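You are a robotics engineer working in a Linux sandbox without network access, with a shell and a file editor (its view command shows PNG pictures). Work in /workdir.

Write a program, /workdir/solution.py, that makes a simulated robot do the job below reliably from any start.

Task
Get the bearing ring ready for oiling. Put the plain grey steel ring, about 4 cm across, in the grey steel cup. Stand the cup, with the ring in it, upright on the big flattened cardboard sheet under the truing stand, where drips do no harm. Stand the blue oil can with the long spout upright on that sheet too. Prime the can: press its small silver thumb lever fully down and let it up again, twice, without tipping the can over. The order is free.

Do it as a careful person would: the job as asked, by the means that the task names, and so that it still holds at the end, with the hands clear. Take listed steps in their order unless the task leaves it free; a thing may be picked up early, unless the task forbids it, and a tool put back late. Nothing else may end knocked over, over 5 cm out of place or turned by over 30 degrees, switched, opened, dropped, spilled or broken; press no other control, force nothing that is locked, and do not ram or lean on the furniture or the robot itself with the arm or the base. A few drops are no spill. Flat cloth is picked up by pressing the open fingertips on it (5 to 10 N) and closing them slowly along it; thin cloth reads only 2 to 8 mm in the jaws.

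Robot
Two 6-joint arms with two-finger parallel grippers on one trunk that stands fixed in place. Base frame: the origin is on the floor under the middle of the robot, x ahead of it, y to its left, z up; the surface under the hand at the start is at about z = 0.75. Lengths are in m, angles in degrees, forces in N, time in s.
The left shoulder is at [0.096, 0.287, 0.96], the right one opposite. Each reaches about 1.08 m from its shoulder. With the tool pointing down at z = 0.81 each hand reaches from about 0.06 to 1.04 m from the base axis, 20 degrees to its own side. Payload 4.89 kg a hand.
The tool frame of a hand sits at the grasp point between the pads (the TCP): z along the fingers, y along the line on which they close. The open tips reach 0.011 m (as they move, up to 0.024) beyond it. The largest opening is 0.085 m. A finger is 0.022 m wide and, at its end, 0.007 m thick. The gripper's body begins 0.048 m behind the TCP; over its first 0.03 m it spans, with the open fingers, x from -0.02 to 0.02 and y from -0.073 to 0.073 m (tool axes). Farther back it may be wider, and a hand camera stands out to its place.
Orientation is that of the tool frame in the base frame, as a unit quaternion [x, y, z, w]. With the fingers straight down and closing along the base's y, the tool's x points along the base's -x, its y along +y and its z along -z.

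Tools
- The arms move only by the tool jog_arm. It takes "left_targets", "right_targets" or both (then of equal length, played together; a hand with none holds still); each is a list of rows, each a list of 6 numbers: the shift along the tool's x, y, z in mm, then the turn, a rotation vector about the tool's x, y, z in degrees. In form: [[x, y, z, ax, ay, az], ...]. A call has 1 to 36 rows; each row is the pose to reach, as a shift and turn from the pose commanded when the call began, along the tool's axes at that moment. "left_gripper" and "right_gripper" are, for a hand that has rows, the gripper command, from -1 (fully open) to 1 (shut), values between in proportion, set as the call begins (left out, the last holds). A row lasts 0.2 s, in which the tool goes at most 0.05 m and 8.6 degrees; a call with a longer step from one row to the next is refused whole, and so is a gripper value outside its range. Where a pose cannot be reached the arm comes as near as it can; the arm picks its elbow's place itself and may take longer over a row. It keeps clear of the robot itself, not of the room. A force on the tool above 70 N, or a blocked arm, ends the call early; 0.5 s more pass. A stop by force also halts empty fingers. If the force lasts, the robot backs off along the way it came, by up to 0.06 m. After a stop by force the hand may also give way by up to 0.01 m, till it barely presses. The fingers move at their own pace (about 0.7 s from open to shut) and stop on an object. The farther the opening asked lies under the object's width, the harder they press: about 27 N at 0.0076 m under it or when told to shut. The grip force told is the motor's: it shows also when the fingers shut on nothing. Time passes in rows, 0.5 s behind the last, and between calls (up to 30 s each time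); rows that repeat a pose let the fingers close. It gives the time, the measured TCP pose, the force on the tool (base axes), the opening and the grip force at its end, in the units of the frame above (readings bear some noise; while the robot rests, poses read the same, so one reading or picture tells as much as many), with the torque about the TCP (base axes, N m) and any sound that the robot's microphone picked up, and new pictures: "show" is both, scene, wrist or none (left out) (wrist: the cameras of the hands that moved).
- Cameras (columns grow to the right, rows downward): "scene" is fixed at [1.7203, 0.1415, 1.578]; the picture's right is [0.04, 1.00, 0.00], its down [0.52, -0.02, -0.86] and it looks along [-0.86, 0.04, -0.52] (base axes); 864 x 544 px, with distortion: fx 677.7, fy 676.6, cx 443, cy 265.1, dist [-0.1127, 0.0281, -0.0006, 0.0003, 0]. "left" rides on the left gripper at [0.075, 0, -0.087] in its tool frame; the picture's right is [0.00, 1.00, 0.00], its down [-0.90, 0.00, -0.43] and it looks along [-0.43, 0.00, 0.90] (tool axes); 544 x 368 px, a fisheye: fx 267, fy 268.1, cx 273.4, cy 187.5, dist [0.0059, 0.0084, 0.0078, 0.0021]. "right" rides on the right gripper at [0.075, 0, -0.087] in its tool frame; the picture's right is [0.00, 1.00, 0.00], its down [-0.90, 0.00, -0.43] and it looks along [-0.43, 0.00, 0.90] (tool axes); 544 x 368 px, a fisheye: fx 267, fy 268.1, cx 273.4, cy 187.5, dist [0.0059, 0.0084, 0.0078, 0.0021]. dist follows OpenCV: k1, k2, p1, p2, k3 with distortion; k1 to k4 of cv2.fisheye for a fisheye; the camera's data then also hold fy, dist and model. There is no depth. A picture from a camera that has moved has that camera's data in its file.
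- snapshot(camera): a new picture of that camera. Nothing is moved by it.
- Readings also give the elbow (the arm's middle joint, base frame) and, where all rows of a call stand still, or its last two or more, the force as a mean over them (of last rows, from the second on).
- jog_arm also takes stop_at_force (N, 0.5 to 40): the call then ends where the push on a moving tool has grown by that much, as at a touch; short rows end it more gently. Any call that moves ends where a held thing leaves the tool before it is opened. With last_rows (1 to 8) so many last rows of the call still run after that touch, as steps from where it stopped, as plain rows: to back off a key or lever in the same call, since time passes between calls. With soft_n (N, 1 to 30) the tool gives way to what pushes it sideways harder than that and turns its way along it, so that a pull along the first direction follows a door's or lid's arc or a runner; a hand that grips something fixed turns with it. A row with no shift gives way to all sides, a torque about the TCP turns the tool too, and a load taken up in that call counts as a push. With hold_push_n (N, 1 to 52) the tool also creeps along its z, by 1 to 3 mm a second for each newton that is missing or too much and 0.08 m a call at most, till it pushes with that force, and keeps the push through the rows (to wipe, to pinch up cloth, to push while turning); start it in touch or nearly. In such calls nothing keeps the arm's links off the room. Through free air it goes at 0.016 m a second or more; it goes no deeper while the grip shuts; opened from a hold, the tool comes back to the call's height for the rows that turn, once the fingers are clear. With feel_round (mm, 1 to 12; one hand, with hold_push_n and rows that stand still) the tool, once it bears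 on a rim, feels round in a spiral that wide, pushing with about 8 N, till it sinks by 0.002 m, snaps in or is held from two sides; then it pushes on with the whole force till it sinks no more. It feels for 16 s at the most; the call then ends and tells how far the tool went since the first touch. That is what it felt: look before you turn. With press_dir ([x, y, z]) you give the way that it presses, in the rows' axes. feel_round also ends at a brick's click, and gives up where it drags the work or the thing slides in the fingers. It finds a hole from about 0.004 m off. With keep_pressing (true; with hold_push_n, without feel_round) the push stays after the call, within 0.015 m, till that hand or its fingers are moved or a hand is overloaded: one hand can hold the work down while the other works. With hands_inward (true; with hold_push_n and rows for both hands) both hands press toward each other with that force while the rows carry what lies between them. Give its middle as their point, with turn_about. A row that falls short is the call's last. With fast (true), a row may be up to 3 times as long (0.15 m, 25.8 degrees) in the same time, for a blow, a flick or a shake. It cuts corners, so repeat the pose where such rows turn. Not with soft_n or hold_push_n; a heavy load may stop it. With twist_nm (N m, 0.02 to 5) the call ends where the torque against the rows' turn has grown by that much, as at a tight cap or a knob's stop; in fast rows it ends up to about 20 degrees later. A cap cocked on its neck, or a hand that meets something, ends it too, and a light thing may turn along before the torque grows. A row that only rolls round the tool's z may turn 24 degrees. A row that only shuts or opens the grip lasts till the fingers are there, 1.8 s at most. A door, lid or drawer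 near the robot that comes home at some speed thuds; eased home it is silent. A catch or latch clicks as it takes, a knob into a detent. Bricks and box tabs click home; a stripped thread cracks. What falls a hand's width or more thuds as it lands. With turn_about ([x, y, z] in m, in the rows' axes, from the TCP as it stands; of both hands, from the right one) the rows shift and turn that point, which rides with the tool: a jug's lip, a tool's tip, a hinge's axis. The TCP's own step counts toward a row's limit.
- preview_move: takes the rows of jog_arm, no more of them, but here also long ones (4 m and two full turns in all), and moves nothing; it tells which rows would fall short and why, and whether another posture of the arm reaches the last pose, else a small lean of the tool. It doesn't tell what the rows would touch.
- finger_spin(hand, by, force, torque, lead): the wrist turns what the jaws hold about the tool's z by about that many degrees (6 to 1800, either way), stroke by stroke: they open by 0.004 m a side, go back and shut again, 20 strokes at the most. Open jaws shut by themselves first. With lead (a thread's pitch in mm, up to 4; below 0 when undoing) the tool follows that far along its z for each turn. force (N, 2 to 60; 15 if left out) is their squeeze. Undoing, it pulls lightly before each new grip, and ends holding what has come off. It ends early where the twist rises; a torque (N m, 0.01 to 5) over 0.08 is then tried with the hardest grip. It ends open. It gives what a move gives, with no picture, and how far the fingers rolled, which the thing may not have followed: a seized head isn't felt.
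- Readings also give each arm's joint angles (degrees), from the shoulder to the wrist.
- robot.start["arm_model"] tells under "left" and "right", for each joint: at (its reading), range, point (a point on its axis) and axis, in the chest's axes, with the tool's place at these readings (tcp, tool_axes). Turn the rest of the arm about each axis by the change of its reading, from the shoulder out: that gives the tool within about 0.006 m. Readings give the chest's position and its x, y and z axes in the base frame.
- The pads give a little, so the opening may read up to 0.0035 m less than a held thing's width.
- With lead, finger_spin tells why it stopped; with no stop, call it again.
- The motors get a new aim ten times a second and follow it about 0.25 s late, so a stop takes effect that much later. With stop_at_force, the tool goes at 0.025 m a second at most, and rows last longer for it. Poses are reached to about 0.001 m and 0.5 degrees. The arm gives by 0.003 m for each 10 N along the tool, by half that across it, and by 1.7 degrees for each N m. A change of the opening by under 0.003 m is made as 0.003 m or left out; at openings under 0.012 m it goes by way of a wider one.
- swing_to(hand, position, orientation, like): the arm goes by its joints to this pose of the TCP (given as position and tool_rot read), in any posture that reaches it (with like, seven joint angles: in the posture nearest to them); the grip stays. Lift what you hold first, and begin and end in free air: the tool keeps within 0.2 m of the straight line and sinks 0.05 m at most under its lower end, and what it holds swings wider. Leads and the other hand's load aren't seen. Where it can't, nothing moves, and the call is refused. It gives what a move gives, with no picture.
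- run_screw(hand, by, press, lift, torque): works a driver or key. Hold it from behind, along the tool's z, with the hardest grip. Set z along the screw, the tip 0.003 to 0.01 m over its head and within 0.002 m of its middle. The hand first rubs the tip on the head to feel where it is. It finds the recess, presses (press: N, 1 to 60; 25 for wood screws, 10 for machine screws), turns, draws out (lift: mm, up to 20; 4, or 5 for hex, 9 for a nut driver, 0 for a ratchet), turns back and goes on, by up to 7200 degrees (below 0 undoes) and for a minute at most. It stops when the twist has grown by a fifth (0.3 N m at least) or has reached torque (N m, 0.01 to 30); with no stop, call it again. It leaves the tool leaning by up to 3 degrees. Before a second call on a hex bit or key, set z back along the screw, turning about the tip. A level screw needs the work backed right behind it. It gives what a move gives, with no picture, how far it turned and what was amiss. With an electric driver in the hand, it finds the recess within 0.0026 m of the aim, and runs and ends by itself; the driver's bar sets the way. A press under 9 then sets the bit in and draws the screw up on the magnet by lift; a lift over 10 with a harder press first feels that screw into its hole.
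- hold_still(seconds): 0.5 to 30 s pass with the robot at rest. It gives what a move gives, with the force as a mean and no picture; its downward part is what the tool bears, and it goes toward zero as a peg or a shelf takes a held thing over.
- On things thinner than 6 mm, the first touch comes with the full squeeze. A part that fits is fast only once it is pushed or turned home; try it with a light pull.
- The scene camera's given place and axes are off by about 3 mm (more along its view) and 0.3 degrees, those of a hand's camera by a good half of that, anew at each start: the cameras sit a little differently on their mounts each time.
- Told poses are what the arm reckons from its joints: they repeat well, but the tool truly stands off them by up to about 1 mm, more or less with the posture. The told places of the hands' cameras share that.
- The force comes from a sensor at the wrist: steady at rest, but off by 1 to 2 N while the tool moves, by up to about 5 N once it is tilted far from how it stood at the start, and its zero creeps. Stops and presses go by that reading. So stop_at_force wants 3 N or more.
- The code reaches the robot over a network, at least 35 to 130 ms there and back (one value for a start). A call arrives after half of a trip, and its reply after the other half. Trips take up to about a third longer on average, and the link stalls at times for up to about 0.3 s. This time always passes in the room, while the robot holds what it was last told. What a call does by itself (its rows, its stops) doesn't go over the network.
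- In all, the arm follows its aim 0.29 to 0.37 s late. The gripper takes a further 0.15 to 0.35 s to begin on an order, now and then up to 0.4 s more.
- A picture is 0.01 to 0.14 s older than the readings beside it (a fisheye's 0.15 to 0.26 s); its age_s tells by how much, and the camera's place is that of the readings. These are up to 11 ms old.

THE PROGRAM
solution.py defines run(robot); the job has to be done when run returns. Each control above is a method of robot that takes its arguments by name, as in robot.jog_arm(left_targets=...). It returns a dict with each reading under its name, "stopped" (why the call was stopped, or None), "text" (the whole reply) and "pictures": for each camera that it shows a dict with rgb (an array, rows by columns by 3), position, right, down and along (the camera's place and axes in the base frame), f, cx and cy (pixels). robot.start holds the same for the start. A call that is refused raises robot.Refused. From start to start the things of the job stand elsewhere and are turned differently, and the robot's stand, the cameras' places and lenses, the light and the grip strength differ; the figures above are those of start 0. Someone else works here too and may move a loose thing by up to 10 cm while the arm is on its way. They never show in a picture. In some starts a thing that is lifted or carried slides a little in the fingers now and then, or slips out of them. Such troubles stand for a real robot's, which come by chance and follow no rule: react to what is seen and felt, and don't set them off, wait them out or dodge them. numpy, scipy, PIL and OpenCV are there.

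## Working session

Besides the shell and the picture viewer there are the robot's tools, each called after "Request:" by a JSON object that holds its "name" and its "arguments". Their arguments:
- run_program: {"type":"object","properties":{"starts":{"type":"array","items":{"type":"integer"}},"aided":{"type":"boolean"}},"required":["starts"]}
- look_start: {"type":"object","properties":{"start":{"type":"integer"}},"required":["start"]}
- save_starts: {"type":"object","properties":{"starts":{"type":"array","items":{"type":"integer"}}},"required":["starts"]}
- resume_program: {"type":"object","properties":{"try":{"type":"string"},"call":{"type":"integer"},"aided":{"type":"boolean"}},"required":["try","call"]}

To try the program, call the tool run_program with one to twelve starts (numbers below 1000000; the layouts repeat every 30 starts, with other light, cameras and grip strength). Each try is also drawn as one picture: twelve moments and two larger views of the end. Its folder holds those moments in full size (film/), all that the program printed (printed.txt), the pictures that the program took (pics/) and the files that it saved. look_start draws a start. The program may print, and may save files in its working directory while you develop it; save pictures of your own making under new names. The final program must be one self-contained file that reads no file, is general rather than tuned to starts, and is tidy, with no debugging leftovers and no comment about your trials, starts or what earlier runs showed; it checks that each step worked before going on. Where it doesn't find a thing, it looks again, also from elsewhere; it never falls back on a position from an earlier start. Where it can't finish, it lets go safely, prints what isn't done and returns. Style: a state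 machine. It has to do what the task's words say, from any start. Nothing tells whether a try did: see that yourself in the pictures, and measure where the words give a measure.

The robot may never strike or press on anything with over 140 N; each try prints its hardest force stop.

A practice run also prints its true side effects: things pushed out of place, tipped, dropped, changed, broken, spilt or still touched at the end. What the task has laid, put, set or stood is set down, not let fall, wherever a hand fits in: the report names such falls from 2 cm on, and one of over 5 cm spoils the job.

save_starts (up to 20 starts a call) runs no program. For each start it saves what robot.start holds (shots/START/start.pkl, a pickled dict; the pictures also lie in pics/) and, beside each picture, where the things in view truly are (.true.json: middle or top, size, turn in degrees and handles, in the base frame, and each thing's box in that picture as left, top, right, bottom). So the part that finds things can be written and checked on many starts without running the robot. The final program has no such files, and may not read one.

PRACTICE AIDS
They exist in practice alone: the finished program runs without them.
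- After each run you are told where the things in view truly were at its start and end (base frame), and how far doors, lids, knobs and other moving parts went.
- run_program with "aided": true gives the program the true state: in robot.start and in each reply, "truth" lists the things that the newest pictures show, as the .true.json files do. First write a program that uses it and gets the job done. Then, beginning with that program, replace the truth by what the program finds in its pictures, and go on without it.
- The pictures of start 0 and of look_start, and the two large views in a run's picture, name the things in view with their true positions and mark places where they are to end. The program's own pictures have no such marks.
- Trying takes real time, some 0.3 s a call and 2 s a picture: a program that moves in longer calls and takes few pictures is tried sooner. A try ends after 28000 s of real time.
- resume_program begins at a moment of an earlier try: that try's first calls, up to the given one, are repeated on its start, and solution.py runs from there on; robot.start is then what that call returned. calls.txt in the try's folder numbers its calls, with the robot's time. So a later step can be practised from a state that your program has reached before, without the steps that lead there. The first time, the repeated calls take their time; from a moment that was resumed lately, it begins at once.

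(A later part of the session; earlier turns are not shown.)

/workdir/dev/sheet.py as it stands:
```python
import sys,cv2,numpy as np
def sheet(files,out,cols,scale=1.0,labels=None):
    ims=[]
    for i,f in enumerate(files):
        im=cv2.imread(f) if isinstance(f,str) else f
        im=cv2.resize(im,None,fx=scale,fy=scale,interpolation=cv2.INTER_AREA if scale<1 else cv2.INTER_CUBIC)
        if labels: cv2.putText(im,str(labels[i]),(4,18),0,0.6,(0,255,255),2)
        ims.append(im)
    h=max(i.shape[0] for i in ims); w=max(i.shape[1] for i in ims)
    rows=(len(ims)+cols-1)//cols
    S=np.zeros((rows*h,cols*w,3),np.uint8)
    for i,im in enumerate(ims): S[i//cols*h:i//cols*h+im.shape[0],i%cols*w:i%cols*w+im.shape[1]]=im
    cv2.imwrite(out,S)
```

```bash
cd /workdir; md5sum solution.py dev/final_v5.py; ls runs | tail -20; ls runs/022_start72 runs/022_start72/pics | head -100; cat runs/022_start72/printed.txt
```

```text
27bf0b27deaa6000eb38cd81850bfb47  solution.py
27bf0b27deaa6000eb38cd81850bfb47  dev/final_v5.py
016_start71
017_start62
018_start62
019_start62
020_start62
021_start49
021_start62
021_start67
022_start72
022_start73
022_start74
022_start75
022_start76
022_start77
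022_start78
022_start79
022_start80
022_start81
022_start82
022_start83
runs/022_start72:
calls.txt
film
film.png
pics
printed.txt
solution.py

runs/022_start72/pics:
000_left.json
000_left.png
000_right.json
000_right.png
000_scene.json
000_scene.png
004_right.json
004_right.png
006_right.json
006_right.png
010_left.json
010_left.png
013_left.json
013_left.png
017_left.json
017_left.png
019_left.json
019_left.png
024_left.json
024_left.png
027_left.json
027_left.png
043_left.json
043_left.png
045_left.json
045_left.png
084_left.json
084_left.png
122_right.json
122_right.png
127_right.json
127_right.png
140_right.json
140_right.png
150_right.json
150_right.png
154_right.json
154_right.png
158_right.json
158_right.png
164_right.json
164_right.png
175_right.json
175_right.png
177_right.json
177_right.png
180_right.json
180_right.png
The ring is in the cup, the cup and the oil can stand on the sheet, and the can is primed.
```

```bash
cd /workdir; cat dev/show.py; for s in 73 74 75 79 81 83; do echo == $s; cat runs/022_start$s/printed.txt; done
```

```text
import sys,glob,os
from sheet import sheet
d=glob.glob('../runs/'+sys.argv[1])[0]; a,b=int(sys.argv[2]),int(sys.argv[3])
f=[x for x in sorted(glob.glob(d+'/pics/*.png')) if a<=int(os.path.basename(x)[:3])<=b and 'scene' not in x]
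sheet(f,'../view/a.png',4,0.7,[os.path.basename(x) for x in f]); print(len(f))
== 73
While trying to put the ring in the cup: it is not where it was seen before.
While trying to put the ring in the cup: the ring has to be looked for again.
The ring is in the cup, the cup and the oil can stand on the sheet, and the can is primed.
== 74
While trying to stand the oil can on the sheet: it slipped out of the fingers.
The ring is in the cup, the cup and the oil can stand on the sheet, and the can is primed.
== 75
While trying to put the ring in the cup: the fingers did not get hold of it.
The ring is in the cup, the cup and the oil can stand on the sheet, and the can is primed.
== 79
While trying to put the ring in the cup: it is not where it was seen before.
While trying to put the ring in the cup: it is not where it was seen before.
The ring is in the cup, the cup and the oil can stand on the sheet, and the can is primed.
== 81
While trying to put the ring in the cup: the fingers did not get hold of it.
The ring is in the cup, the cup and the oil can stand on the sheet, and the can is primed.
== 83
While trying to stand the oil can on the sheet: it slipped out of the fingers.
While trying to put the ring in the cup: it slipped out of the fingers.
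The ring is in the cup, the cup and the oil can stand on the sheet, and the can is primed.
```

```bash
cd /workdir/dev; python show.py '022_start72' 150 999; cat ../runs/022_start72/calls.txt | tail -45 | cut -c1-220
```

```text
7
102 209.5 s jog_arm
103 214.7 s jog_arm
104 215.9 s jog_arm
105 217.4 s jog_arm
106 219.8 s jog_arm
107 222.8 s jog_arm
108 231.5 s jog_arm
109 233.7 s jog_arm
110 233.8 s snapshot
111 235.8 s jog_arm
112 240.9 s jog_arm
113 242.5 s jog_arm
114 243.9 s jog_arm
115 246.0 s jog_arm
116 249.2 s jog_arm
117 251.5 s jog_arm
118 252.9 s jog_arm
119 253.0 s snapshot
120 253.2 s preview_move
121 253.4 s preview_move
122 255.8 s jog_arm
123 255.9 s snapshot
124 261.0 s jog_arm
125 264.2 s jog_arm
126 264.3 s snapshot
127 266.9 s jog_arm
128 268.2 s jog_arm
129 273.4 s jog_arm
130 276.2 s jog_arm
131 276.3 s snapshot
132 278.6 s jog_arm
133 280.6 s jog_arm
134 289.2 s jog_arm
135 291.8 s jog_arm
136 295.0 s jog_arm
137 297.3 s jog_arm
138 300.3 s jog_arm
139 302.8 s jog_arm
140 304.4 s jog_arm
141 304.5 s snapshot
142 306.3 s jog_arm
143 306.4 s snapshot
144 308.8 s jog_arm
145 308.9 s snapshot
146 313.7 s jog_arm
```

View /workdir/view/a.png

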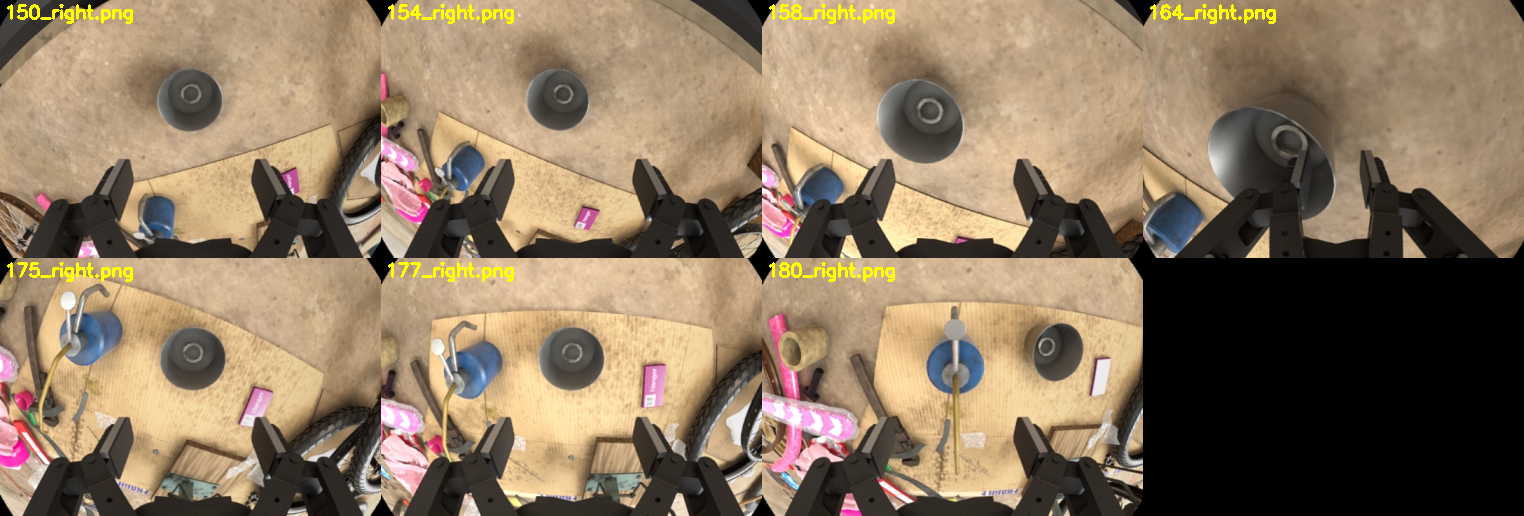

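View /workdir/runs/022_start83/film.png

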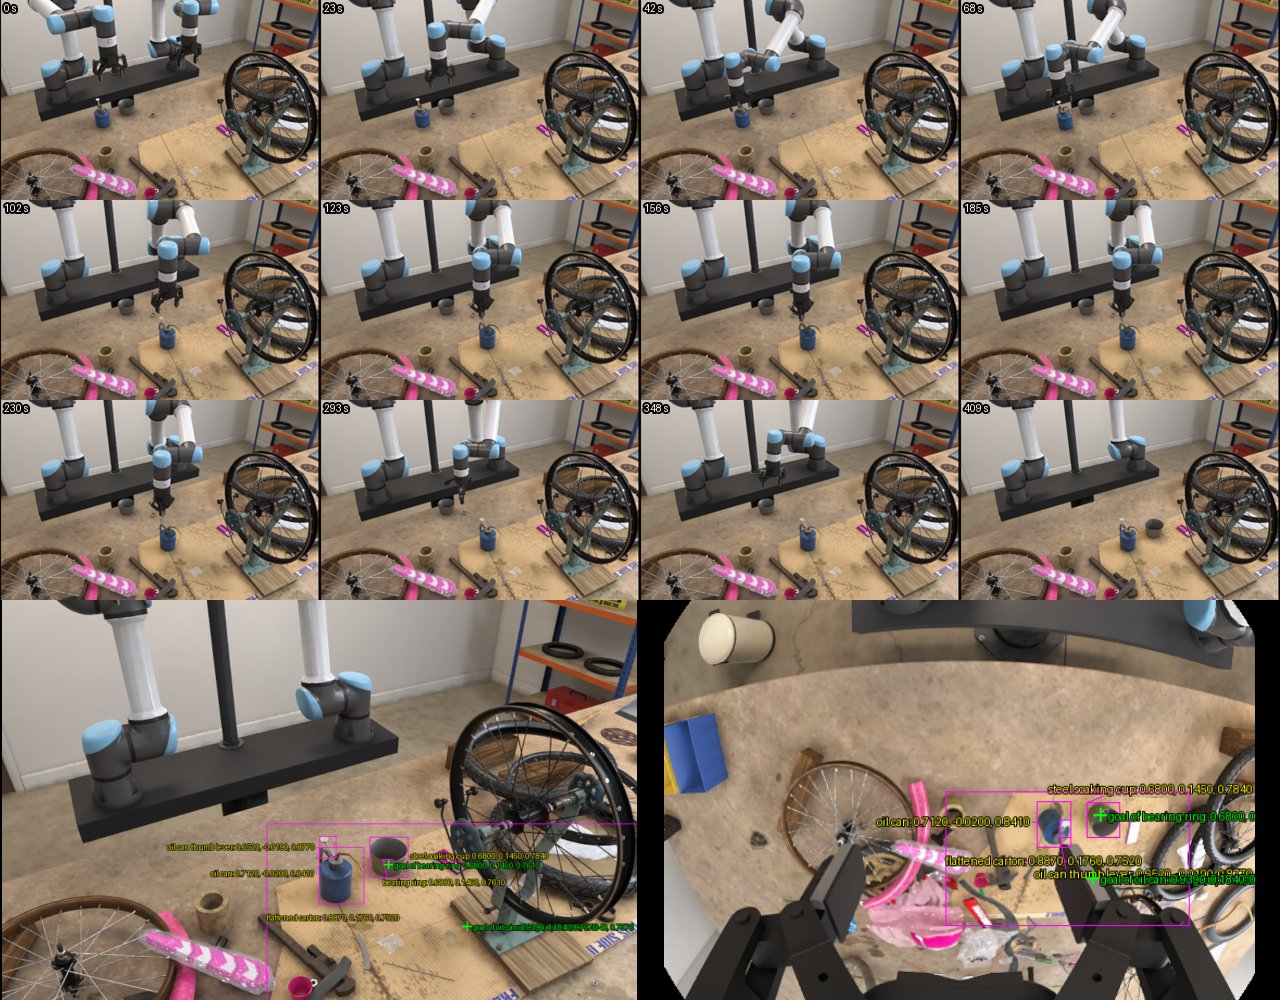

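```bash
cd /workdir/dev; python show.py '022_start83' 0 70; cat ../runs/022_start83/calls.txt | head -60 | cut -c1-220
```

```text
17
1 3.5 s jog_arm
2 5.5 s jog_arm
3 5.6 s snapshot
4 7.7 s jog_arm
5 7.8 s snapshot
6 11.0 s jog_arm
7 13.9 s jog_arm
8 14.1 s snapshot
9 16.2 s jog_arm
10 16.3 s snapshot
11 18.2 s preview_move
12 23.3 s jog_arm
13 25.2 s jog_arm
14 25.5 s snapshot
15 29.0 s jog_arm
16 29.1 s snapshot
17 30.9 s jog_arm
18 32.3 s jog_arm
19 35.8 s jog_arm
20 35.9 s snapshot
21 39.5 s jog_arm
22 39.6 s snapshot
23 41.8 s jog_arm
24 44.3 s jog_arm
25 46.1 s jog_arm
26 48.2 s jog_arm
27 50.8 s jog_arm
28 52.9 s jog_arm
29 54.6 s jog_arm
30 56.0 s jog_arm
31 56.1 s snapshot
32 56.3 s preview_move
33 57.8 s jog_arm
34 57.9 s snapshot
35 61.5 s jog_arm
36 61.6 s snapshot
37 63.4 s jog_arm
38 64.7 s jog_arm
39 68.3 s jog_arm
40 68.4 s snapshot
41 71.9 s jog_arm
42 72.0 s snapshot
43 74.2 s jog_arm
44 76.7 s jog_arm
45 78.5 s jog_arm
46 87.6 s jog_arm
47 95.2 s jog_arm
48 97.6 s jog_arm
49 99.9 s jog_arm
50 102.3 s jog_arm
51 104.0 s jog_arm
52 105.5 s jog_arm
53 105.6 s snapshot
54 107.0 s jog_arm
55 107.1 s snapshot
56 109.9 s jog_arm
57 111.4 s jog_arm
58 116.5 s jog_arm
59 118.1 s jog_arm
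60 119.6 s jog_arm
```

View /workdir/view/a.png

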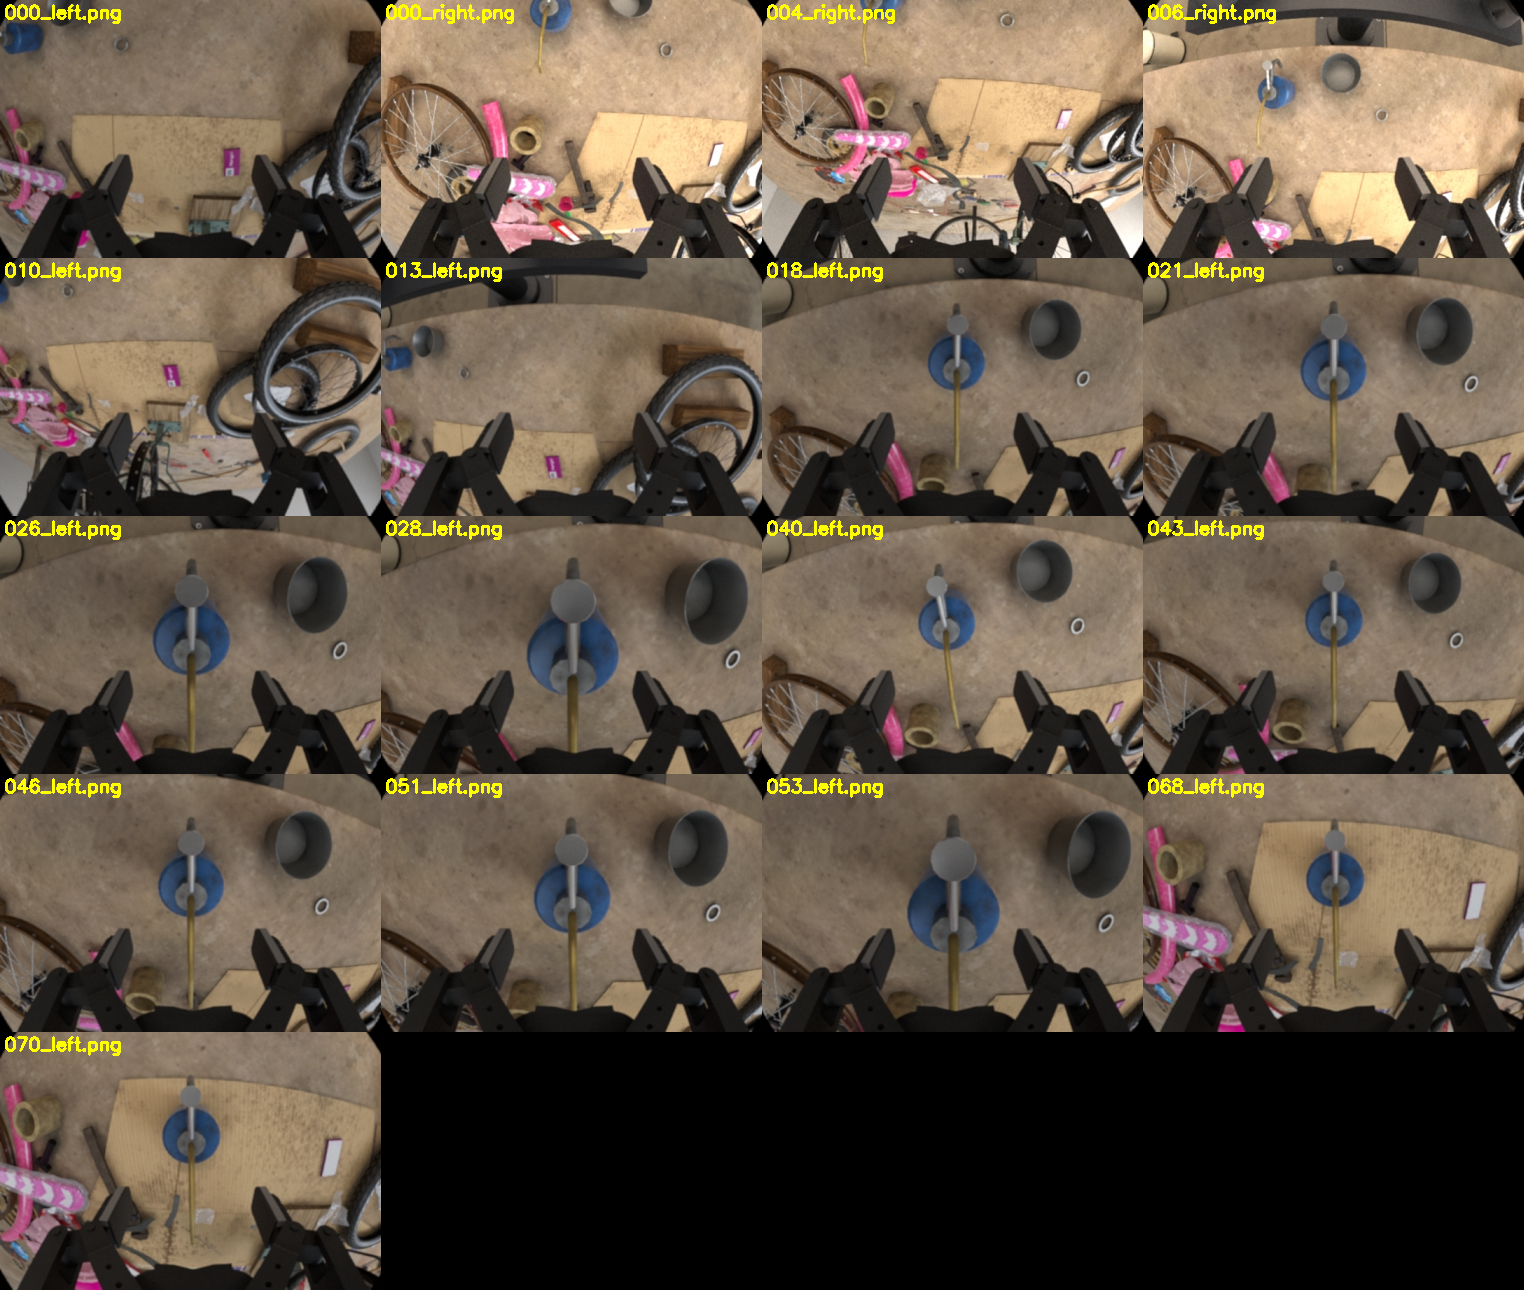

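```bash
cd /workdir/dev; python show.py '022_start73' 80 999; cp ../view/a.png ../view/b.png; python show.py '022_start74' 15 80
```

```text
17
11
```

View /workdir/view/b.png

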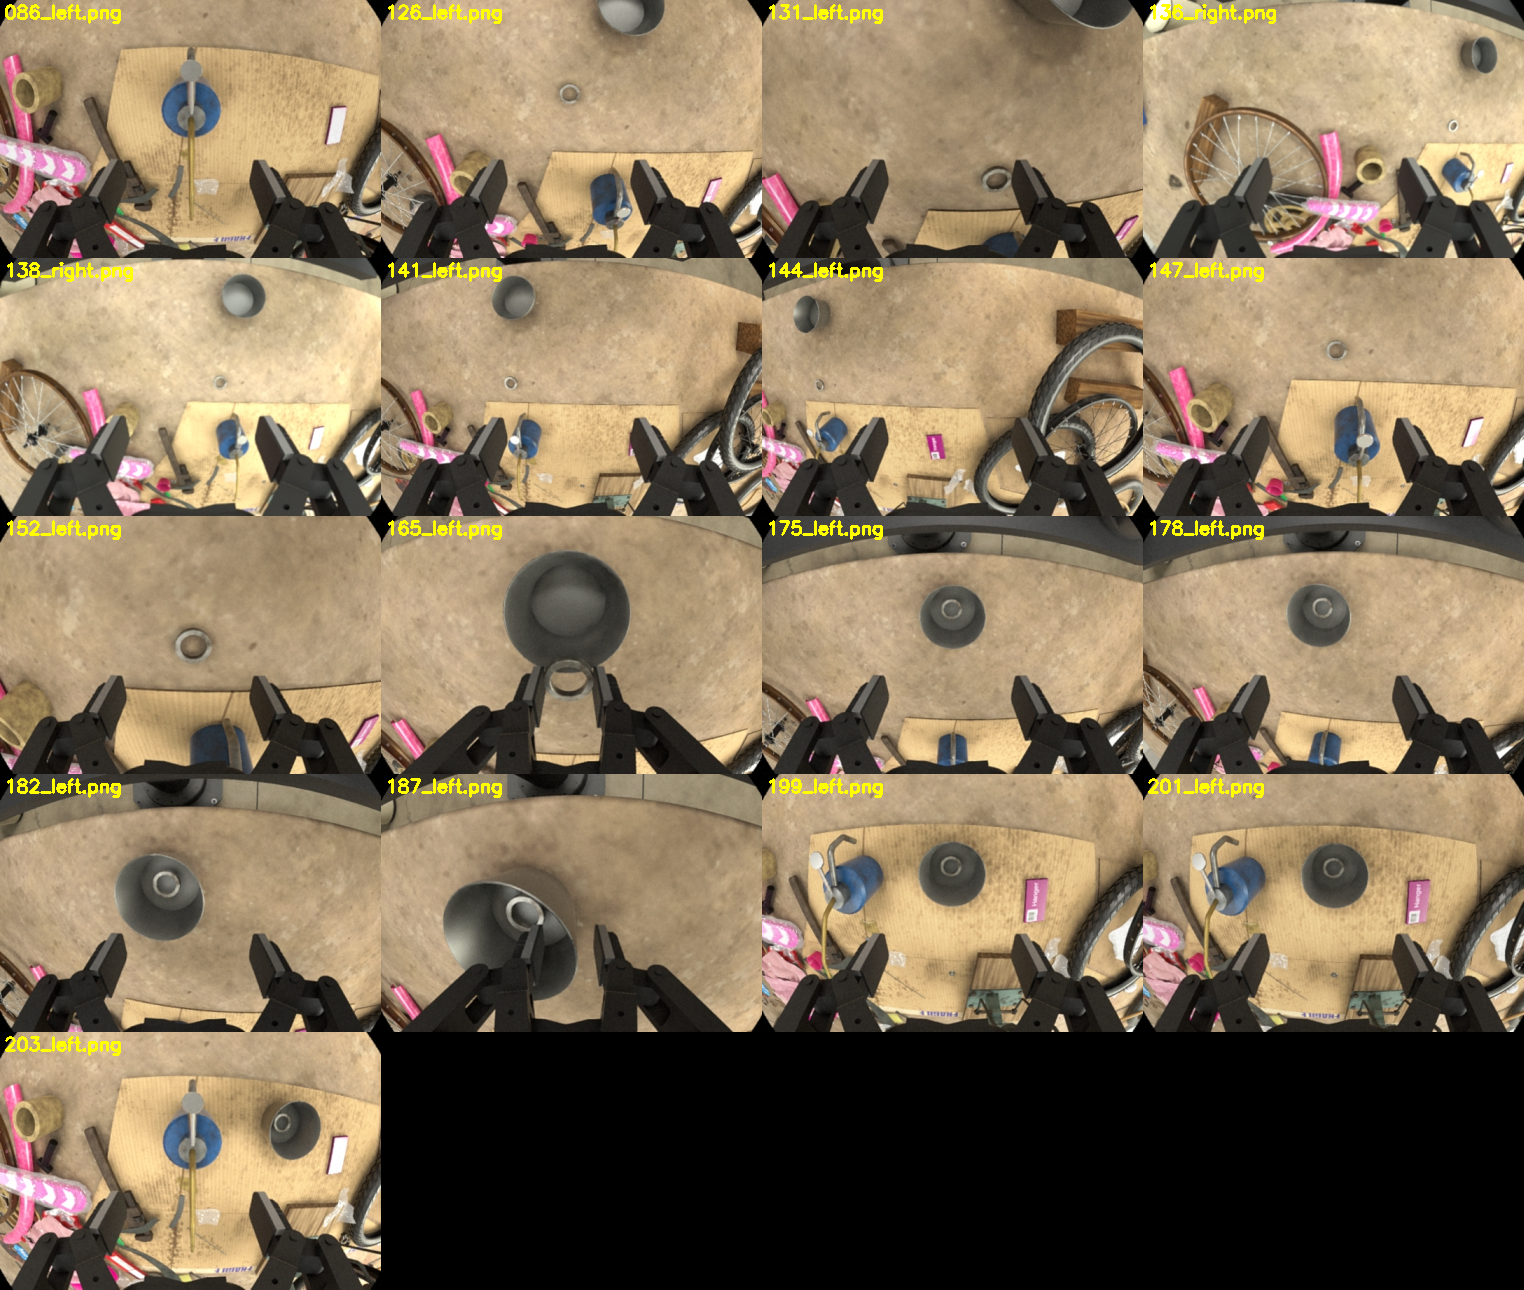

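View /workdir/view/a.png

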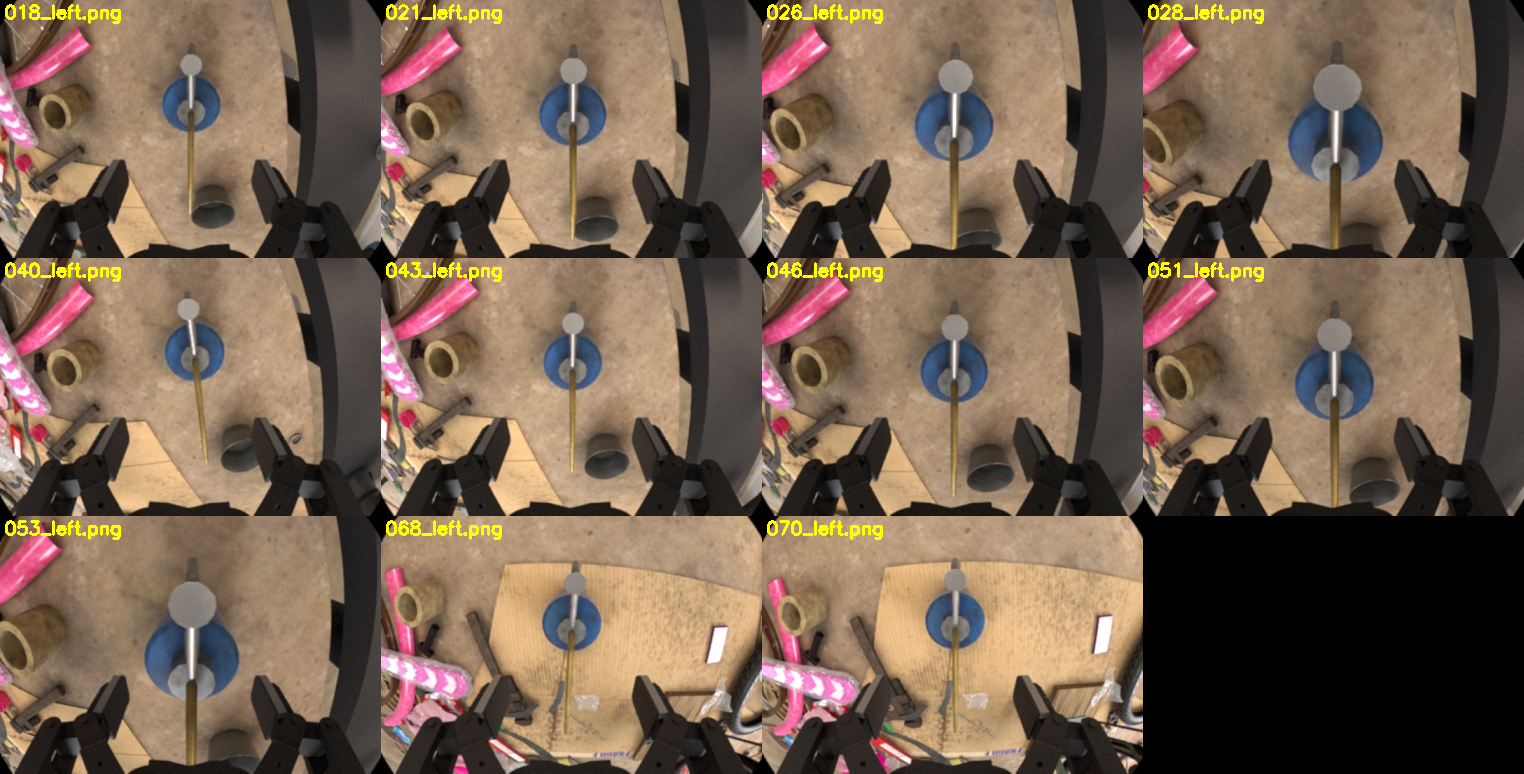

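```bash
cd /workdir; sed -n 1,480p solution.py
```

```text
"""Get the bearing ring ready for oiling.

A state machine surveys the bench with the hand cameras, stands the oil can on the cardboard sheet
and primes it there, lays the ring in the cup, stands the cup on the sheet and inspects the result.
Lengths are in metres and angles in degrees, in the base frame; heights are measured from the bench.
"""
import itertools
import math
from collections import Counter
from dataclasses import dataclass, replace
from enum import Enum, auto

import cv2
import numpy as np
from scipy import ndimage
from scipy.spatial.transform import Rotation

BENCH = 0.75
BENCH_AREA = np.array([(0.16, -0.5), (0.95, 0.8)])
SHEET_THICKNESS = 0.004

RING_HEIGHT, RING_RADIUS, RING_WALL = 0.007, 0.0175, 0.005
CUP_HEIGHT, CUP_RADIUS, CUP_FOOT, CUP_FLOOR = 0.060, 0.0475, 0.040, 0.0035
CAN_SHOULDER, CAN_RADIUS = 0.080, 0.039
# The spout's curve as (distance from the can's axis, height), and how far behind the axis the lever's pad lies.
SPOUT = np.array([(0.012, 0.135), (0.058, 0.168), (0.095, 0.172), (0.112, 0.164)])
PAD_BEHIND = 0.058

# Each thing as upright cylinders (ahead, aside, radius, bottom, top) about its axis.
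SHAPES = {
    "ring": np.array([(0, 0, RING_RADIUS, 0, RING_HEIGHT)]),
    "cup": np.array([(0, 0, CUP_RADIUS, 0, CUP_HEIGHT)]),
    "can": np.array([(0, 0, CAN_RADIUS, 0, 0.085), (0, 0, 0.018, 0.085, 0.14),
                     (-0.035, 0, 0.012, 0.08, 0.13), (-0.063, 0, 0.016, 0.025, 0.135),
                     *((ahead, 0, 0.012, 0.13, 0.175) for ahead in (0.03, 0.05, 0.07, 0.09, 0.11))]),
}


# ---------------------------------------------------------------- geometry

def unit(degrees):
    """Level unit vectors for one or many headings."""
    angle = np.radians(degrees)
    return np.stack([np.cos(angle), np.sin(angle)], -1)


def bearing(vector):
    return np.degrees(np.arctan2(vector[..., 1], vector[..., 0]))


def wrap(degrees):
    return (degrees + 180.0) % 360.0 - 180.0


def norm(vector):
    return np.linalg.norm(vector, axis=-1)


def above(xy, height):
    """Points at a height over the bench."""
    xy = np.asarray(xy, float)
    return np.concatenate([xy, np.broadcast_to(BENCH + np.asarray(height), xy.shape[:-1])[..., None]], -1)


def around(xy, reach):
    """A square area as its two corners."""
    return np.array([xy - reach, xy + reach])


def placed(shape, xy, heading, foot=0.0):
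    """The shape's cylinders as (x, y, radius, bottom, top), at one place or at many."""
    ahead, aside = (unit(np.add(heading, turn))[..., None, :] for turn in (0.0, 90.0))
    centres = xy[..., None, :] + shape[:, :1] * ahead + shape[:, 1:2] * aside
    sizes = shape[:, 2:] + np.multiply.outer(foot, (0, 1, 1))[..., None, :]
    return np.concatenate([centres, np.broadcast_to(sizes, (*centres.shape[:-1], 3))], -1)


def clearance(moving, standing):
    """The least level gap between cylinders that share a height."""
    moving = moving[..., None, :]
    gap = norm(moving[..., :2] - standing[:, :2]) - moving[..., 2] - standing[:, 2]
    passes = np.maximum(moving[..., 3] - standing[:, 4], standing[:, 3] - moving[..., 4]) > 0.008
    return np.where(passes, 1.0, gap).min((-2, -1))


# ---------------------------------------------------------------- seeing

@dataclass(frozen=True)
class Thing:
    """A sighting: where the thing's axis stands, how well it matched, and where the can's spout points."""
    xy: np.ndarray
    quality: float
    heading: float = 0.0


class Grid:
    """Square cells over a part of the bench; the first index runs along x, the second along y."""

    def __init__(self, low, high, cell):
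        self.low, self.cell = np.asarray(low, float), cell
        axes = [np.arange(a, b, cell) for a, b in zip(low, high)]
        self.xy = np.stack(np.meshgrid(*axes, indexing="ij"), -1)

    def read(self, values, xy):
        """The values of the cells in which the points lie."""
        index = np.rint((np.asarray(xy) - self.low) / self.cell).astype(int)
        index = np.clip(index, 0, np.array(values.shape) - 1)
        return values[index[..., 0], index[..., 1]]

    def shifted(self, values, offset):
        """For each cell, the value found at the given offset from it."""
        shift = np.float32([[1, 0, -offset[1] / self.cell], [0, 1, -offset[0] / self.cell]])
        return cv2.warpAffine(values, shift, values.shape[::-1], borderValue=np.nan)

    def peaks(self, score, spacing, count):
        """The places and values of the highest local maxima."""
        top = (score == ndimage.maximum_filter(score, int(spacing / self.cell) | 1)) & (score > 0)
        order = np.argsort(-score[top])[:count]
        return list(zip(self.xy[top][order], score[top][order]))


class View:
    """A picture of a hand camera, as colour ratios that ignore the exposure; the fingers are left out."""

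    def __init__(self, picture, jaws_open=True):
        self.picture = picture
        self.eye = np.asarray(picture["position"], float)
        self.axes = np.array([picture["right"], picture["down"], picture["along"]], float)
        colour = np.log(cv2.GaussianBlur(picture["rgb"].astype(np.float32), (0, 0), 0.7) + 6.0)
        rows, columns = np.indices(colour.shape[:2])
        side, down = (columns - picture["cx"]) / picture["f"], (rows - picture["cy"]) / picture["fy"]
        if jaws_open:
            clear_of_fingers = (down < 0.14) | ((np.abs(side) < 0.28) & (down < 0.56))
        else:
            clear_of_fingers = (down < 0.03) | ((np.abs(side) > 0.36) & (down < 0.27))
        colour[~(clear_of_fingers & (np.hypot(side, down) < 1.05))] = np.nan
        red, green, blue = np.moveaxis(colour, -1, 0)
        self.light, self.warm, self.yellow = green.copy(), red - blue, green - blue

    def sample(self, channel, points):
        """The channel's values where the points appear; NaN where they are out of sight."""
        x, y, z = np.moveaxis((points - self.eye) @ self.axes.T, -1, 0)
        off_axis = np.hypot(x, y) + 1e-12
        angle = np.arctan2(off_axis, z)
        scale = angle * np.polyval([*self.picture["dist"][::-1], 1.0], angle ** 2) / off_axis
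        column = self.picture["cx"] + self.picture["f"] * x * scale
        row = self.picture["cy"] + self.picture["fy"] * y * scale
        return ndimage.map_coordinates(channel, [row, column], order=1, cval=np.nan)


def fit_top_edge(view, channel, xy, shape, least_step):
    """Fit the top edge of a round upright thing inside which the channel is low.

    The edge is used where it is in sight and the thing's own wall does not lie behind it.
    The quality is the share of that part which was found.
    """
    height, radius, foot = shape
    normals = unit(np.arange(0.0, 360.0, 5.0))
    tolerance = max(0.001, 1.2 * norm(view.eye - above(xy, height)) / view.picture["f"])
    shrink = height / (view.eye[2] - BENCH)
    wall_showing = shrink * normals @ (view.eye[:2] - xy) + foot * (1 - shrink) - radius
    in_sight = np.isfinite(view.sample(channel, above(xy + (radius + 0.004) * normals, height)))
    normals = normals[in_sight & (wall_showing < tolerance)]
    if len(normals) < 24:
        return Thing(xy, 0.0)
    terms = np.column_stack([normals, np.ones(len(normals))])
    for search in (0.014, 0.007, 0.005):
        offsets = np.linspace(-search, search, 41)
        radii = radius + offsets[:, None]
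        outside, inside = (view.sample(channel, above(xy + (radii + gap) * normals[:, None], height))
                           for gap in (1.5 * tolerance, -1.5 * tolerance))
        steps = ndimage.gaussian_filter1d(np.nan_to_num(outside - inside), 1.5, axis=1)
        found, strong = offsets[steps.argmax(1)], steps.max(1) > least_step
        change = np.zeros(3)
        for spread in (search, search / 2, 2 * tolerance, tolerance, tolerance):
            weight = strong / (1 + ((found - terms @ change) / spread) ** 2)
            known_radius = np.diag([0.01, 0.01, 4.0])
            change = np.linalg.solve((terms.T * weight) @ terms + known_radius, (terms.T * weight) @ found)
        xy = xy + change[:2]
    on_edge = strong & (np.abs(found - terms @ change) < 1.5 * tolerance)
    return Thing(xy, float(on_edge.mean()) if abs(change[2]) < 0.002 + tolerance else 0.0)


def find_round(view, channel, area, shape, least_step):
    """Matches in the area for a round upright thing inside which the channel is low, the best first."""
    height, radius, _ = shape
    grid = Grid(area[0] - radius, area[1] + radius, 0.003)
    plan = cv2.GaussianBlur(view.sample(channel, above(grid.xy, height)), (3, 3), 0)
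    steps = np.array([grid.shifted(plan, 1.25 * radius * way) - grid.shifted(plan, 0.75 * radius * way)
                      for way in unit(np.arange(0.0, 360.0, 22.5))])
    score = np.clip(np.nan_to_num(steps), -least_step, 2 * least_step).mean(0)
    fits = [fit_top_edge(view, channel, xy, shape, least_step) for xy, _ in grid.peaks(score, radius, 6)]
    return sorted(fits, key=lambda fit: -fit.quality)


def inside_tone(view, channel, thing, height, radius):
    """The channel's typical value on a circle about the thing's axis."""
    values = view.sample(channel, above(thing.xy + radius * unit(np.arange(0.0, 360.0, 15.0)), height))
    return np.median(np.nan_to_num(values, nan=9.0))


def find_cup(view, area):
    """The cup is a disc of the right size that is greyer than what it stands on."""
    for cup in find_round(view, view.warm + 0.2 * view.light, area, (CUP_HEIGHT, CUP_RADIUS, CUP_FOOT), 0.08):
        tones = [inside_tone(view, view.warm, cup, CUP_HEIGHT, share * CUP_RADIUS) for share in (0.3, 0.8)]
        if cup.quality > 0.5 and all(-0.2 < tone < 0.35 for tone in tones):
            return cup
    return None


def shows_rim_about(view, xy):
    """Whether as much of the cup's rim as is in sight lies about that axis, being greyer inside than outside."""
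    normals = unit(np.arange(0.0, 360.0, 5.0))
    inside, outside = (view.sample(view.warm, above(xy + share * CUP_RADIUS * normals, CUP_HEIGHT))
                       for share in (0.75, 1.25))
    return np.sum(outside - inside > 0.08) > 2 * np.sum(outside - inside <= 0.08)


def can_bodies(view, area):
    """Blue cylinders of the can's size, the best match first."""
    fits = find_round(view, np.maximum(view.warm, -0.5), area, (CAN_SHOULDER, CAN_RADIUS, CAN_RADIUS), 0.2)
    return [fit for fit in fits
            if fit.quality > 0.5 and inside_tone(view, view.warm, fit, CAN_SHOULDER, 0.8 * CAN_RADIUS) < -0.1]


def find_can(view, area):
    """The can is a blue cylinder with a brass spout, which tells the way it faces."""
    for can in can_bodies(view, area):
        heading, strength = spout_heading(view, can.xy)
        if strength > 0.04:
            return replace(can, heading=heading)
    return None


def spout_heading(view, xy):
    """The heading at which a yellow ridge follows the spout's curve, and how plain the ridge is."""
    headings = np.arange(-180.0, 180.0, 0.5)
    ahead, aside = unit(headings)[:, None], unit(headings + 90.0)[:, None]
    along = np.linspace(SPOUT[0, 0], SPOUT[-1, 0], 30)
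    line, height = xy + along[:, None] * ahead, np.interp(along, *SPOUT.T)
    middle, left, right = (view.sample(view.yellow, above(line + side * aside, height)) for side in (0, 0.007, -0.007))
    ridge = np.clip(np.nan_to_num(middle - np.maximum(left, right)), 0.0, 0.4).mean(1)
    ridge = ndimage.gaussian_filter1d(ridge, 2.0, mode="wrap")
    return headings[ridge.argmax()], ridge.max()


def best_circle(view, channel, area, floor, cell):
    """The place in the area where the channel dips most plainly along a thin circle of the ring's size."""
    grid = Grid(area[0] - 2 * RING_RADIUS, area[1] + 2 * RING_RADIUS, cell)
    plan = cv2.GaussianBlur(view.sample(channel, above(grid.xy, floor + 0.8 * RING_HEIGHT)), (0, 0), 0.001 / cell)
    middle = RING_RADIUS - RING_WALL / 2
    dips = np.array([np.minimum(grid.shifted(plan, (middle - 0.007) * way), grid.shifted(plan, (middle + 0.007) * way))
                     - grid.shifted(plan, middle * way) for way in unit(np.arange(0.0, 360.0, 22.5))])
    score = np.minimum(np.nan_to_num(dips).mean(0), 2 * np.sort(np.nan_to_num(dips, nan=-1.0), 0)[3])
    score[((grid.xy < area[0]) | (grid.xy > area[1])).any(-1)] = -1.0
    return Thing(grid.xy.reshape(-1, 2)[score.argmax()], float(score.max()))


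def find_ring(view, area):
    """The ring is a thin circle that is greyer than the ground inside and outside of it."""
    near = norm(area[1] - area[0]) < 0.5
    ring = best_circle(view, view.warm - 0.3 * view.light, area, 0.0, 0.0008 if near else 0.0015)
    return ring if ring.quality > (0.08 if near else 0.06) else None


def find_ring_in_cup(view, cup, level):
    """On the cup's dull floor the ring is a thin light circle."""
    ring = best_circle(view, -view.light, around(cup.xy, CUP_FOOT - RING_RADIUS + 0.003), level + CUP_FLOOR, 0.0008)
    return ring if ring.quality > 0.06 else None


FINDERS = {"can": find_can, "cup": find_cup, "ring": find_ring}


class Ground:
    """Where the bench and the cardboard sheet lie bare, from pictures that see the bench ahead of the robot."""

    def __init__(self, views, cylinders):
        self.grid = Grid((0.12, -0.7), (1.1, 1.0), 0.004)
        tones = [self._tones(view, cylinders) for view in views]
        bare = np.any([(yellow > -0.08) & (yellow < 0.14) & (warm > -0.14) & (warm < 0.24) & (light > -0.6)
                       for yellow, warm, light in tones], 0)
        for x, y, radius, _, _ in cylinders:
            bare |= norm(self.grid.xy - (x, y)) < radius + 0.05
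        self.room = self._depth(ndimage.binary_closing(bare))
        sheet = self._sheet(tones)
        self.sheet_room = self._depth(sheet)
        self.sheet_depth = self._depth(ndimage.binary_fill_holes(sheet))
        roomy = self.grid.xy[self.sheet_room >= 0.07]
        self.front = roomy[:, 0].min(initial=np.inf)
        self.strip = roomy[roomy[:, 0] < self.front + 0.03]

    def _depth(self, mask):
        """Each cell's distance from the outside of the mask."""
        return ndimage.distance_transform_edt(np.pad(mask, 1))[1:-1, 1:-1] * self.grid.cell

    def _tones(self, view, cylinders):
        """The view's colours on the grid, relative to the bench's; NaN where the cylinders hide the ground."""
        hidden = np.zeros(self.grid.xy.shape[:2], bool)
        for x, y, radius, bottom, top in cylinders:
            for scale in 1 / (1 - np.linspace(bottom, top, 5) / (view.eye[2] - BENCH)):
                hidden |= norm(self.grid.xy - view.eye[:2] - scale * ((x, y) - view.eye[:2])) < scale * radius + 0.012
        plans = [cv2.GaussianBlur(view.sample(channel, above(self.grid.xy, 0.002)), (7, 7), 1.2)
                 for channel in (view.yellow, view.warm, view.light)]
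        bench = (np.abs(self.grid.xy - (0.48, view.eye[1])) < (0.07, 0.3)).all(-1) & ~hidden
        return [np.where(hidden, np.nan, plan - np.nanmedian(plan[bench])) for plan in plans]

    def _sheet(self, tones):
        """The sheet is the widest even patch that is yellower than the bench; no view may speak against a cell."""
        seen, against = np.zeros((2, *self.grid.xy.shape[:2]), bool)
        for yellow, _, light in tones:
            depth = self._depth((yellow > 0.05) & (yellow < 0.17) & (light > -0.35))
            if depth.max() > 0.06:
                tone = np.median(yellow[depth > 0.6 * depth.max()])
                seen |= np.isfinite(yellow)
                against |= (yellow < tone - 0.04) | (yellow > tone + 0.05) | (light < -0.45)
        depth = self._depth(seen & ~against)
        labels, _ = ndimage.label(depth > 0.055)
        core = (labels == labels.flat[depth.argmax()]) & (labels > 0)
        return (depth > 0) & (ndimage.distance_transform_edt(~core) * self.grid.cell < 0.08) & core.any()

    @property
    def has_sheet(self):
        """Whether the strip along the sheet's near edge is long enough for two things side by side."""
        return len(self.strip) > 0 and np.ptp(self.strip[:, 1]) > 0.17

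    def on_sheet(self, xy, radius):
        return self.grid.read(self.sheet_depth, xy) >= radius

    def is_short_of_stand(self, xy):
        """Whether a hand there keeps clear of the truing stand and its wheel, which overhang the sheet farther in."""
        return xy[..., 0] < self.front + 0.05

    def level(self, xy):
        """The height of the ground at a place."""
        return SHEET_THICKNESS if self.on_sheet(xy, self.grid.cell) else 0.0

    def sheet_spots(self, asides, room):
        """The nearest places on the strip that have that much room, at distances to the left of its middle."""
        cells = self.strip[self.grid.read(self.sheet_room, self.strip) >= room]
        lanes = (cells[np.abs(cells[:, 1] - self.strip[:, 1].mean() - aside) < self.grid.cell] for aside in asides)
        return [lane[0] for lane in lanes if len(lane)]

    def bench_spots(self):
        """Bare places on the bench between the two arms."""
        spots = (np.array(xy) for xy in itertools.product((0.43, 0.36), (0.0, 0.1, -0.1, 0.2)))
        return [xy for xy in spots if self.grid.read(self.room, xy) > 0.06]


# ---------------------------------------------------------------- moving
# A pose is (x, y, height, yaw, tilt, lean). At zero angles the fingers point down, the camera on the robot's side.

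FINGERS_DOWN = Rotation.from_euler("y", 180.0, degrees=True)
WIDEST = 0.085
HOVER = 0.23
TOUCH_FORCE, SNAG_FORCE, LEAST_SQUEEZE = 4.0, 6.0, 5.0
# The longest shift and turn in one row.
BRISK, LADEN, FEELING = (0.035, 7.0), (0.01, 4.0), (0.003, 2.0)


def upright(xy, height, yaw=0.0):
    return np.array([*xy, height, yaw, 0.0, 0.0])


def at_height(pose, height):
    return np.array([*pose[:2], height, *pose[3:]])


def orientation(poses):
    return Rotation.from_euler("ZYX", poses[..., 3:], degrees=True) * FINGERS_DOWN


def steps_between(start, end, length, pace):
    """Evenly spaced points after the start up to the end, as many as the pace asks for."""
    count = max(1, math.ceil(length / pace[0]), math.ceil(norm(end[3:] - start[3:]) / pace[1]))
    return np.linspace(start, end, count + 1)[1:]


class Arm:
    """One arm with its gripper and its camera."""
    WRIST_OFFSET, ROWS_PER_CALL = 0.133, 20

    def __init__(self, robot, side):
        self.robot, self.side, self.reply = robot, side, robot.start
        self.sign = 1.0 if side == "left" else -1.0
        self.base = np.add(robot.start["chest position"], robot.start["arm_model"][side]["point"][0])[:2]
        self.parking = upright((0.36, 0.29 * self.sign), 0.67)

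    def read(self, name):
        return self.reply[f"{self.side}_{name}"]

    @property
    def pose(self):
        angles = (Rotation.from_quat(self.read("tool_rot")) * FINGERS_DOWN.inv()).as_euler("ZYX", degrees=True)
        return np.array([*np.subtract(self.read("position"), (0.0, 0.0, BENCH)), *angles])

    def is_at(self, pose):
        here = self.pose
        return norm(here[:3] - pose[:3]) < 0.008 and norm(wrap(here[3:] - pose[3:])) < 3.0

    def facing(self, xy):
        """The yaw at which the wrist is in the middle of its range."""
        out = xy - self.base
        return bearing(out) + self.sign * np.degrees(np.arcsin(np.minimum(self.WRIST_OFFSET / norm(out), 1.0)))

    def unwound(self, pose):
        """The same pose, with its yaw counted the way that the wrist can turn."""
        facing = self.facing(pose[:2])
        return np.array([*pose[:3], facing + wrap(pose[3] - facing), *pose[4:]])

    def slack(self, poses):
        """How far inside the arm's reach unwound poses lie; a degree of the wrist counts as 2 mm."""
        radius = np.sqrt(np.maximum(norm(poses[..., :2] - self.base) ** 2 - self.WRIST_OFFSET ** 2, 0.0))
        stretch = np.hypot(radius - 0.1, poses[..., 2] + 0.032)
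        wrist = np.abs(poses[..., 3] - self.facing(poses[..., :2]))
        return np.minimum.reduce([radius - 0.21, 0.812 - stretch, (168.0 - wrist) * 0.002])

    def way_to(self, pose, pace):
        """The poses that lead there, swinging round the arm's base."""
        ends = np.array([self.unwound(self.pose), self.unwound(pose)])
        out = ends[:, :2] - self.base
        ends[:, 0], ends[:, 1] = norm(out), bearing(out)
        length = norm((ends[1, :3] - ends[0, :3]) * (1.0, math.radians(ends[:, 0].max()), 1.0))
        way = steps_between(*ends, length, pace)
        way[:, :2] = self.base + way[:, :1] * unit(way[:, 1])
        return way

    def rows(self, poses):
        to_tool = orientation(self.pose).inv()
        shifts = to_tool.apply(poses[:, :3] - self.pose[:3]) * 1000.0
        return np.hstack([shifts, (to_tool * orientation(poses)).as_rotvec(degrees=True)]).tolist()

    def jog(self, rows, **options):
        self.reply = self.robot.jog_arm(**{f"{self.side}_targets": rows}, **options)
        return not self.reply["stopped"]

    def follow(self, poses, **options):
        """Go through the poses and come to rest. False if the arm was stopped or fell short."""
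        for first in range(0, len(poses), self.ROWS_PER_CALL):
            part = poses[first:first + self.ROWS_PER_CALL]
            if not (self.jog(self.rows(np.vstack([part, part[-1], part[-1]])), **options) and self.is_at(part[-1])):
                return False
        return True

    def move(self, pose, pace=BRISK):
        return self.follow(self.way_to(pose, pace))

    def feel(self, pose):
        """Move slowly and stop at a touch. True if the way was free."""
        return self.follow(self.way_to(pose, FEELING), stop_at_force=TOUCH_FORCE)

    def rise(self):
        """Go straight up till the fingers clear everything that stands on the bench."""
        return self.pose[2] > HOVER - 0.005 or self.move(at_height(self.pose, HOVER), (0.02, BRISK[1]))

    def travel(self, pose):
        """Go over the things to a pose at or above the hovering height."""
        return self.rise() and self.move(pose)

    def park(self):
        return self.is_at(self.parking) or self.travel(self.parking)

    def can_follow(self, poses):
        """Whether the robot reckons that the arm can travel to the first pose and go through the others."""
        way = np.vstack([self.way_to(poses[0], (0.2, 45.0)), poses[1:]])
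        return "fall short" not in self.robot.preview_move(**{f"{self.side}_targets": self.rows(way)})["text"]

    def set_opening(self, opening):
        self.jog([[0.0] * 6] * 5, **{f"{self.side}_gripper": 1.0 - 2.0 * min(opening / WIDEST, 1.0)})

    def push(self, depth, rows):
        """Shift the aim along the fingers, however far the tool lags behind it, and tell the upward force then."""
        self.jog([[0.0, 0.0, 1000.0 * depth * min(row / rows, 1.0), 0.0, 0.0, 0.0] for row in range(1, rows + 3)])
        return self.reply.get(f"{self.side}_mean force", self.read("wrist_force"))[2]

    def look(self):
        return View(self.robot.snapshot(camera=self.side)["pictures"][self.side], self.read("width") > 0.08)


# ---------------------------------------------------------------- planning
```

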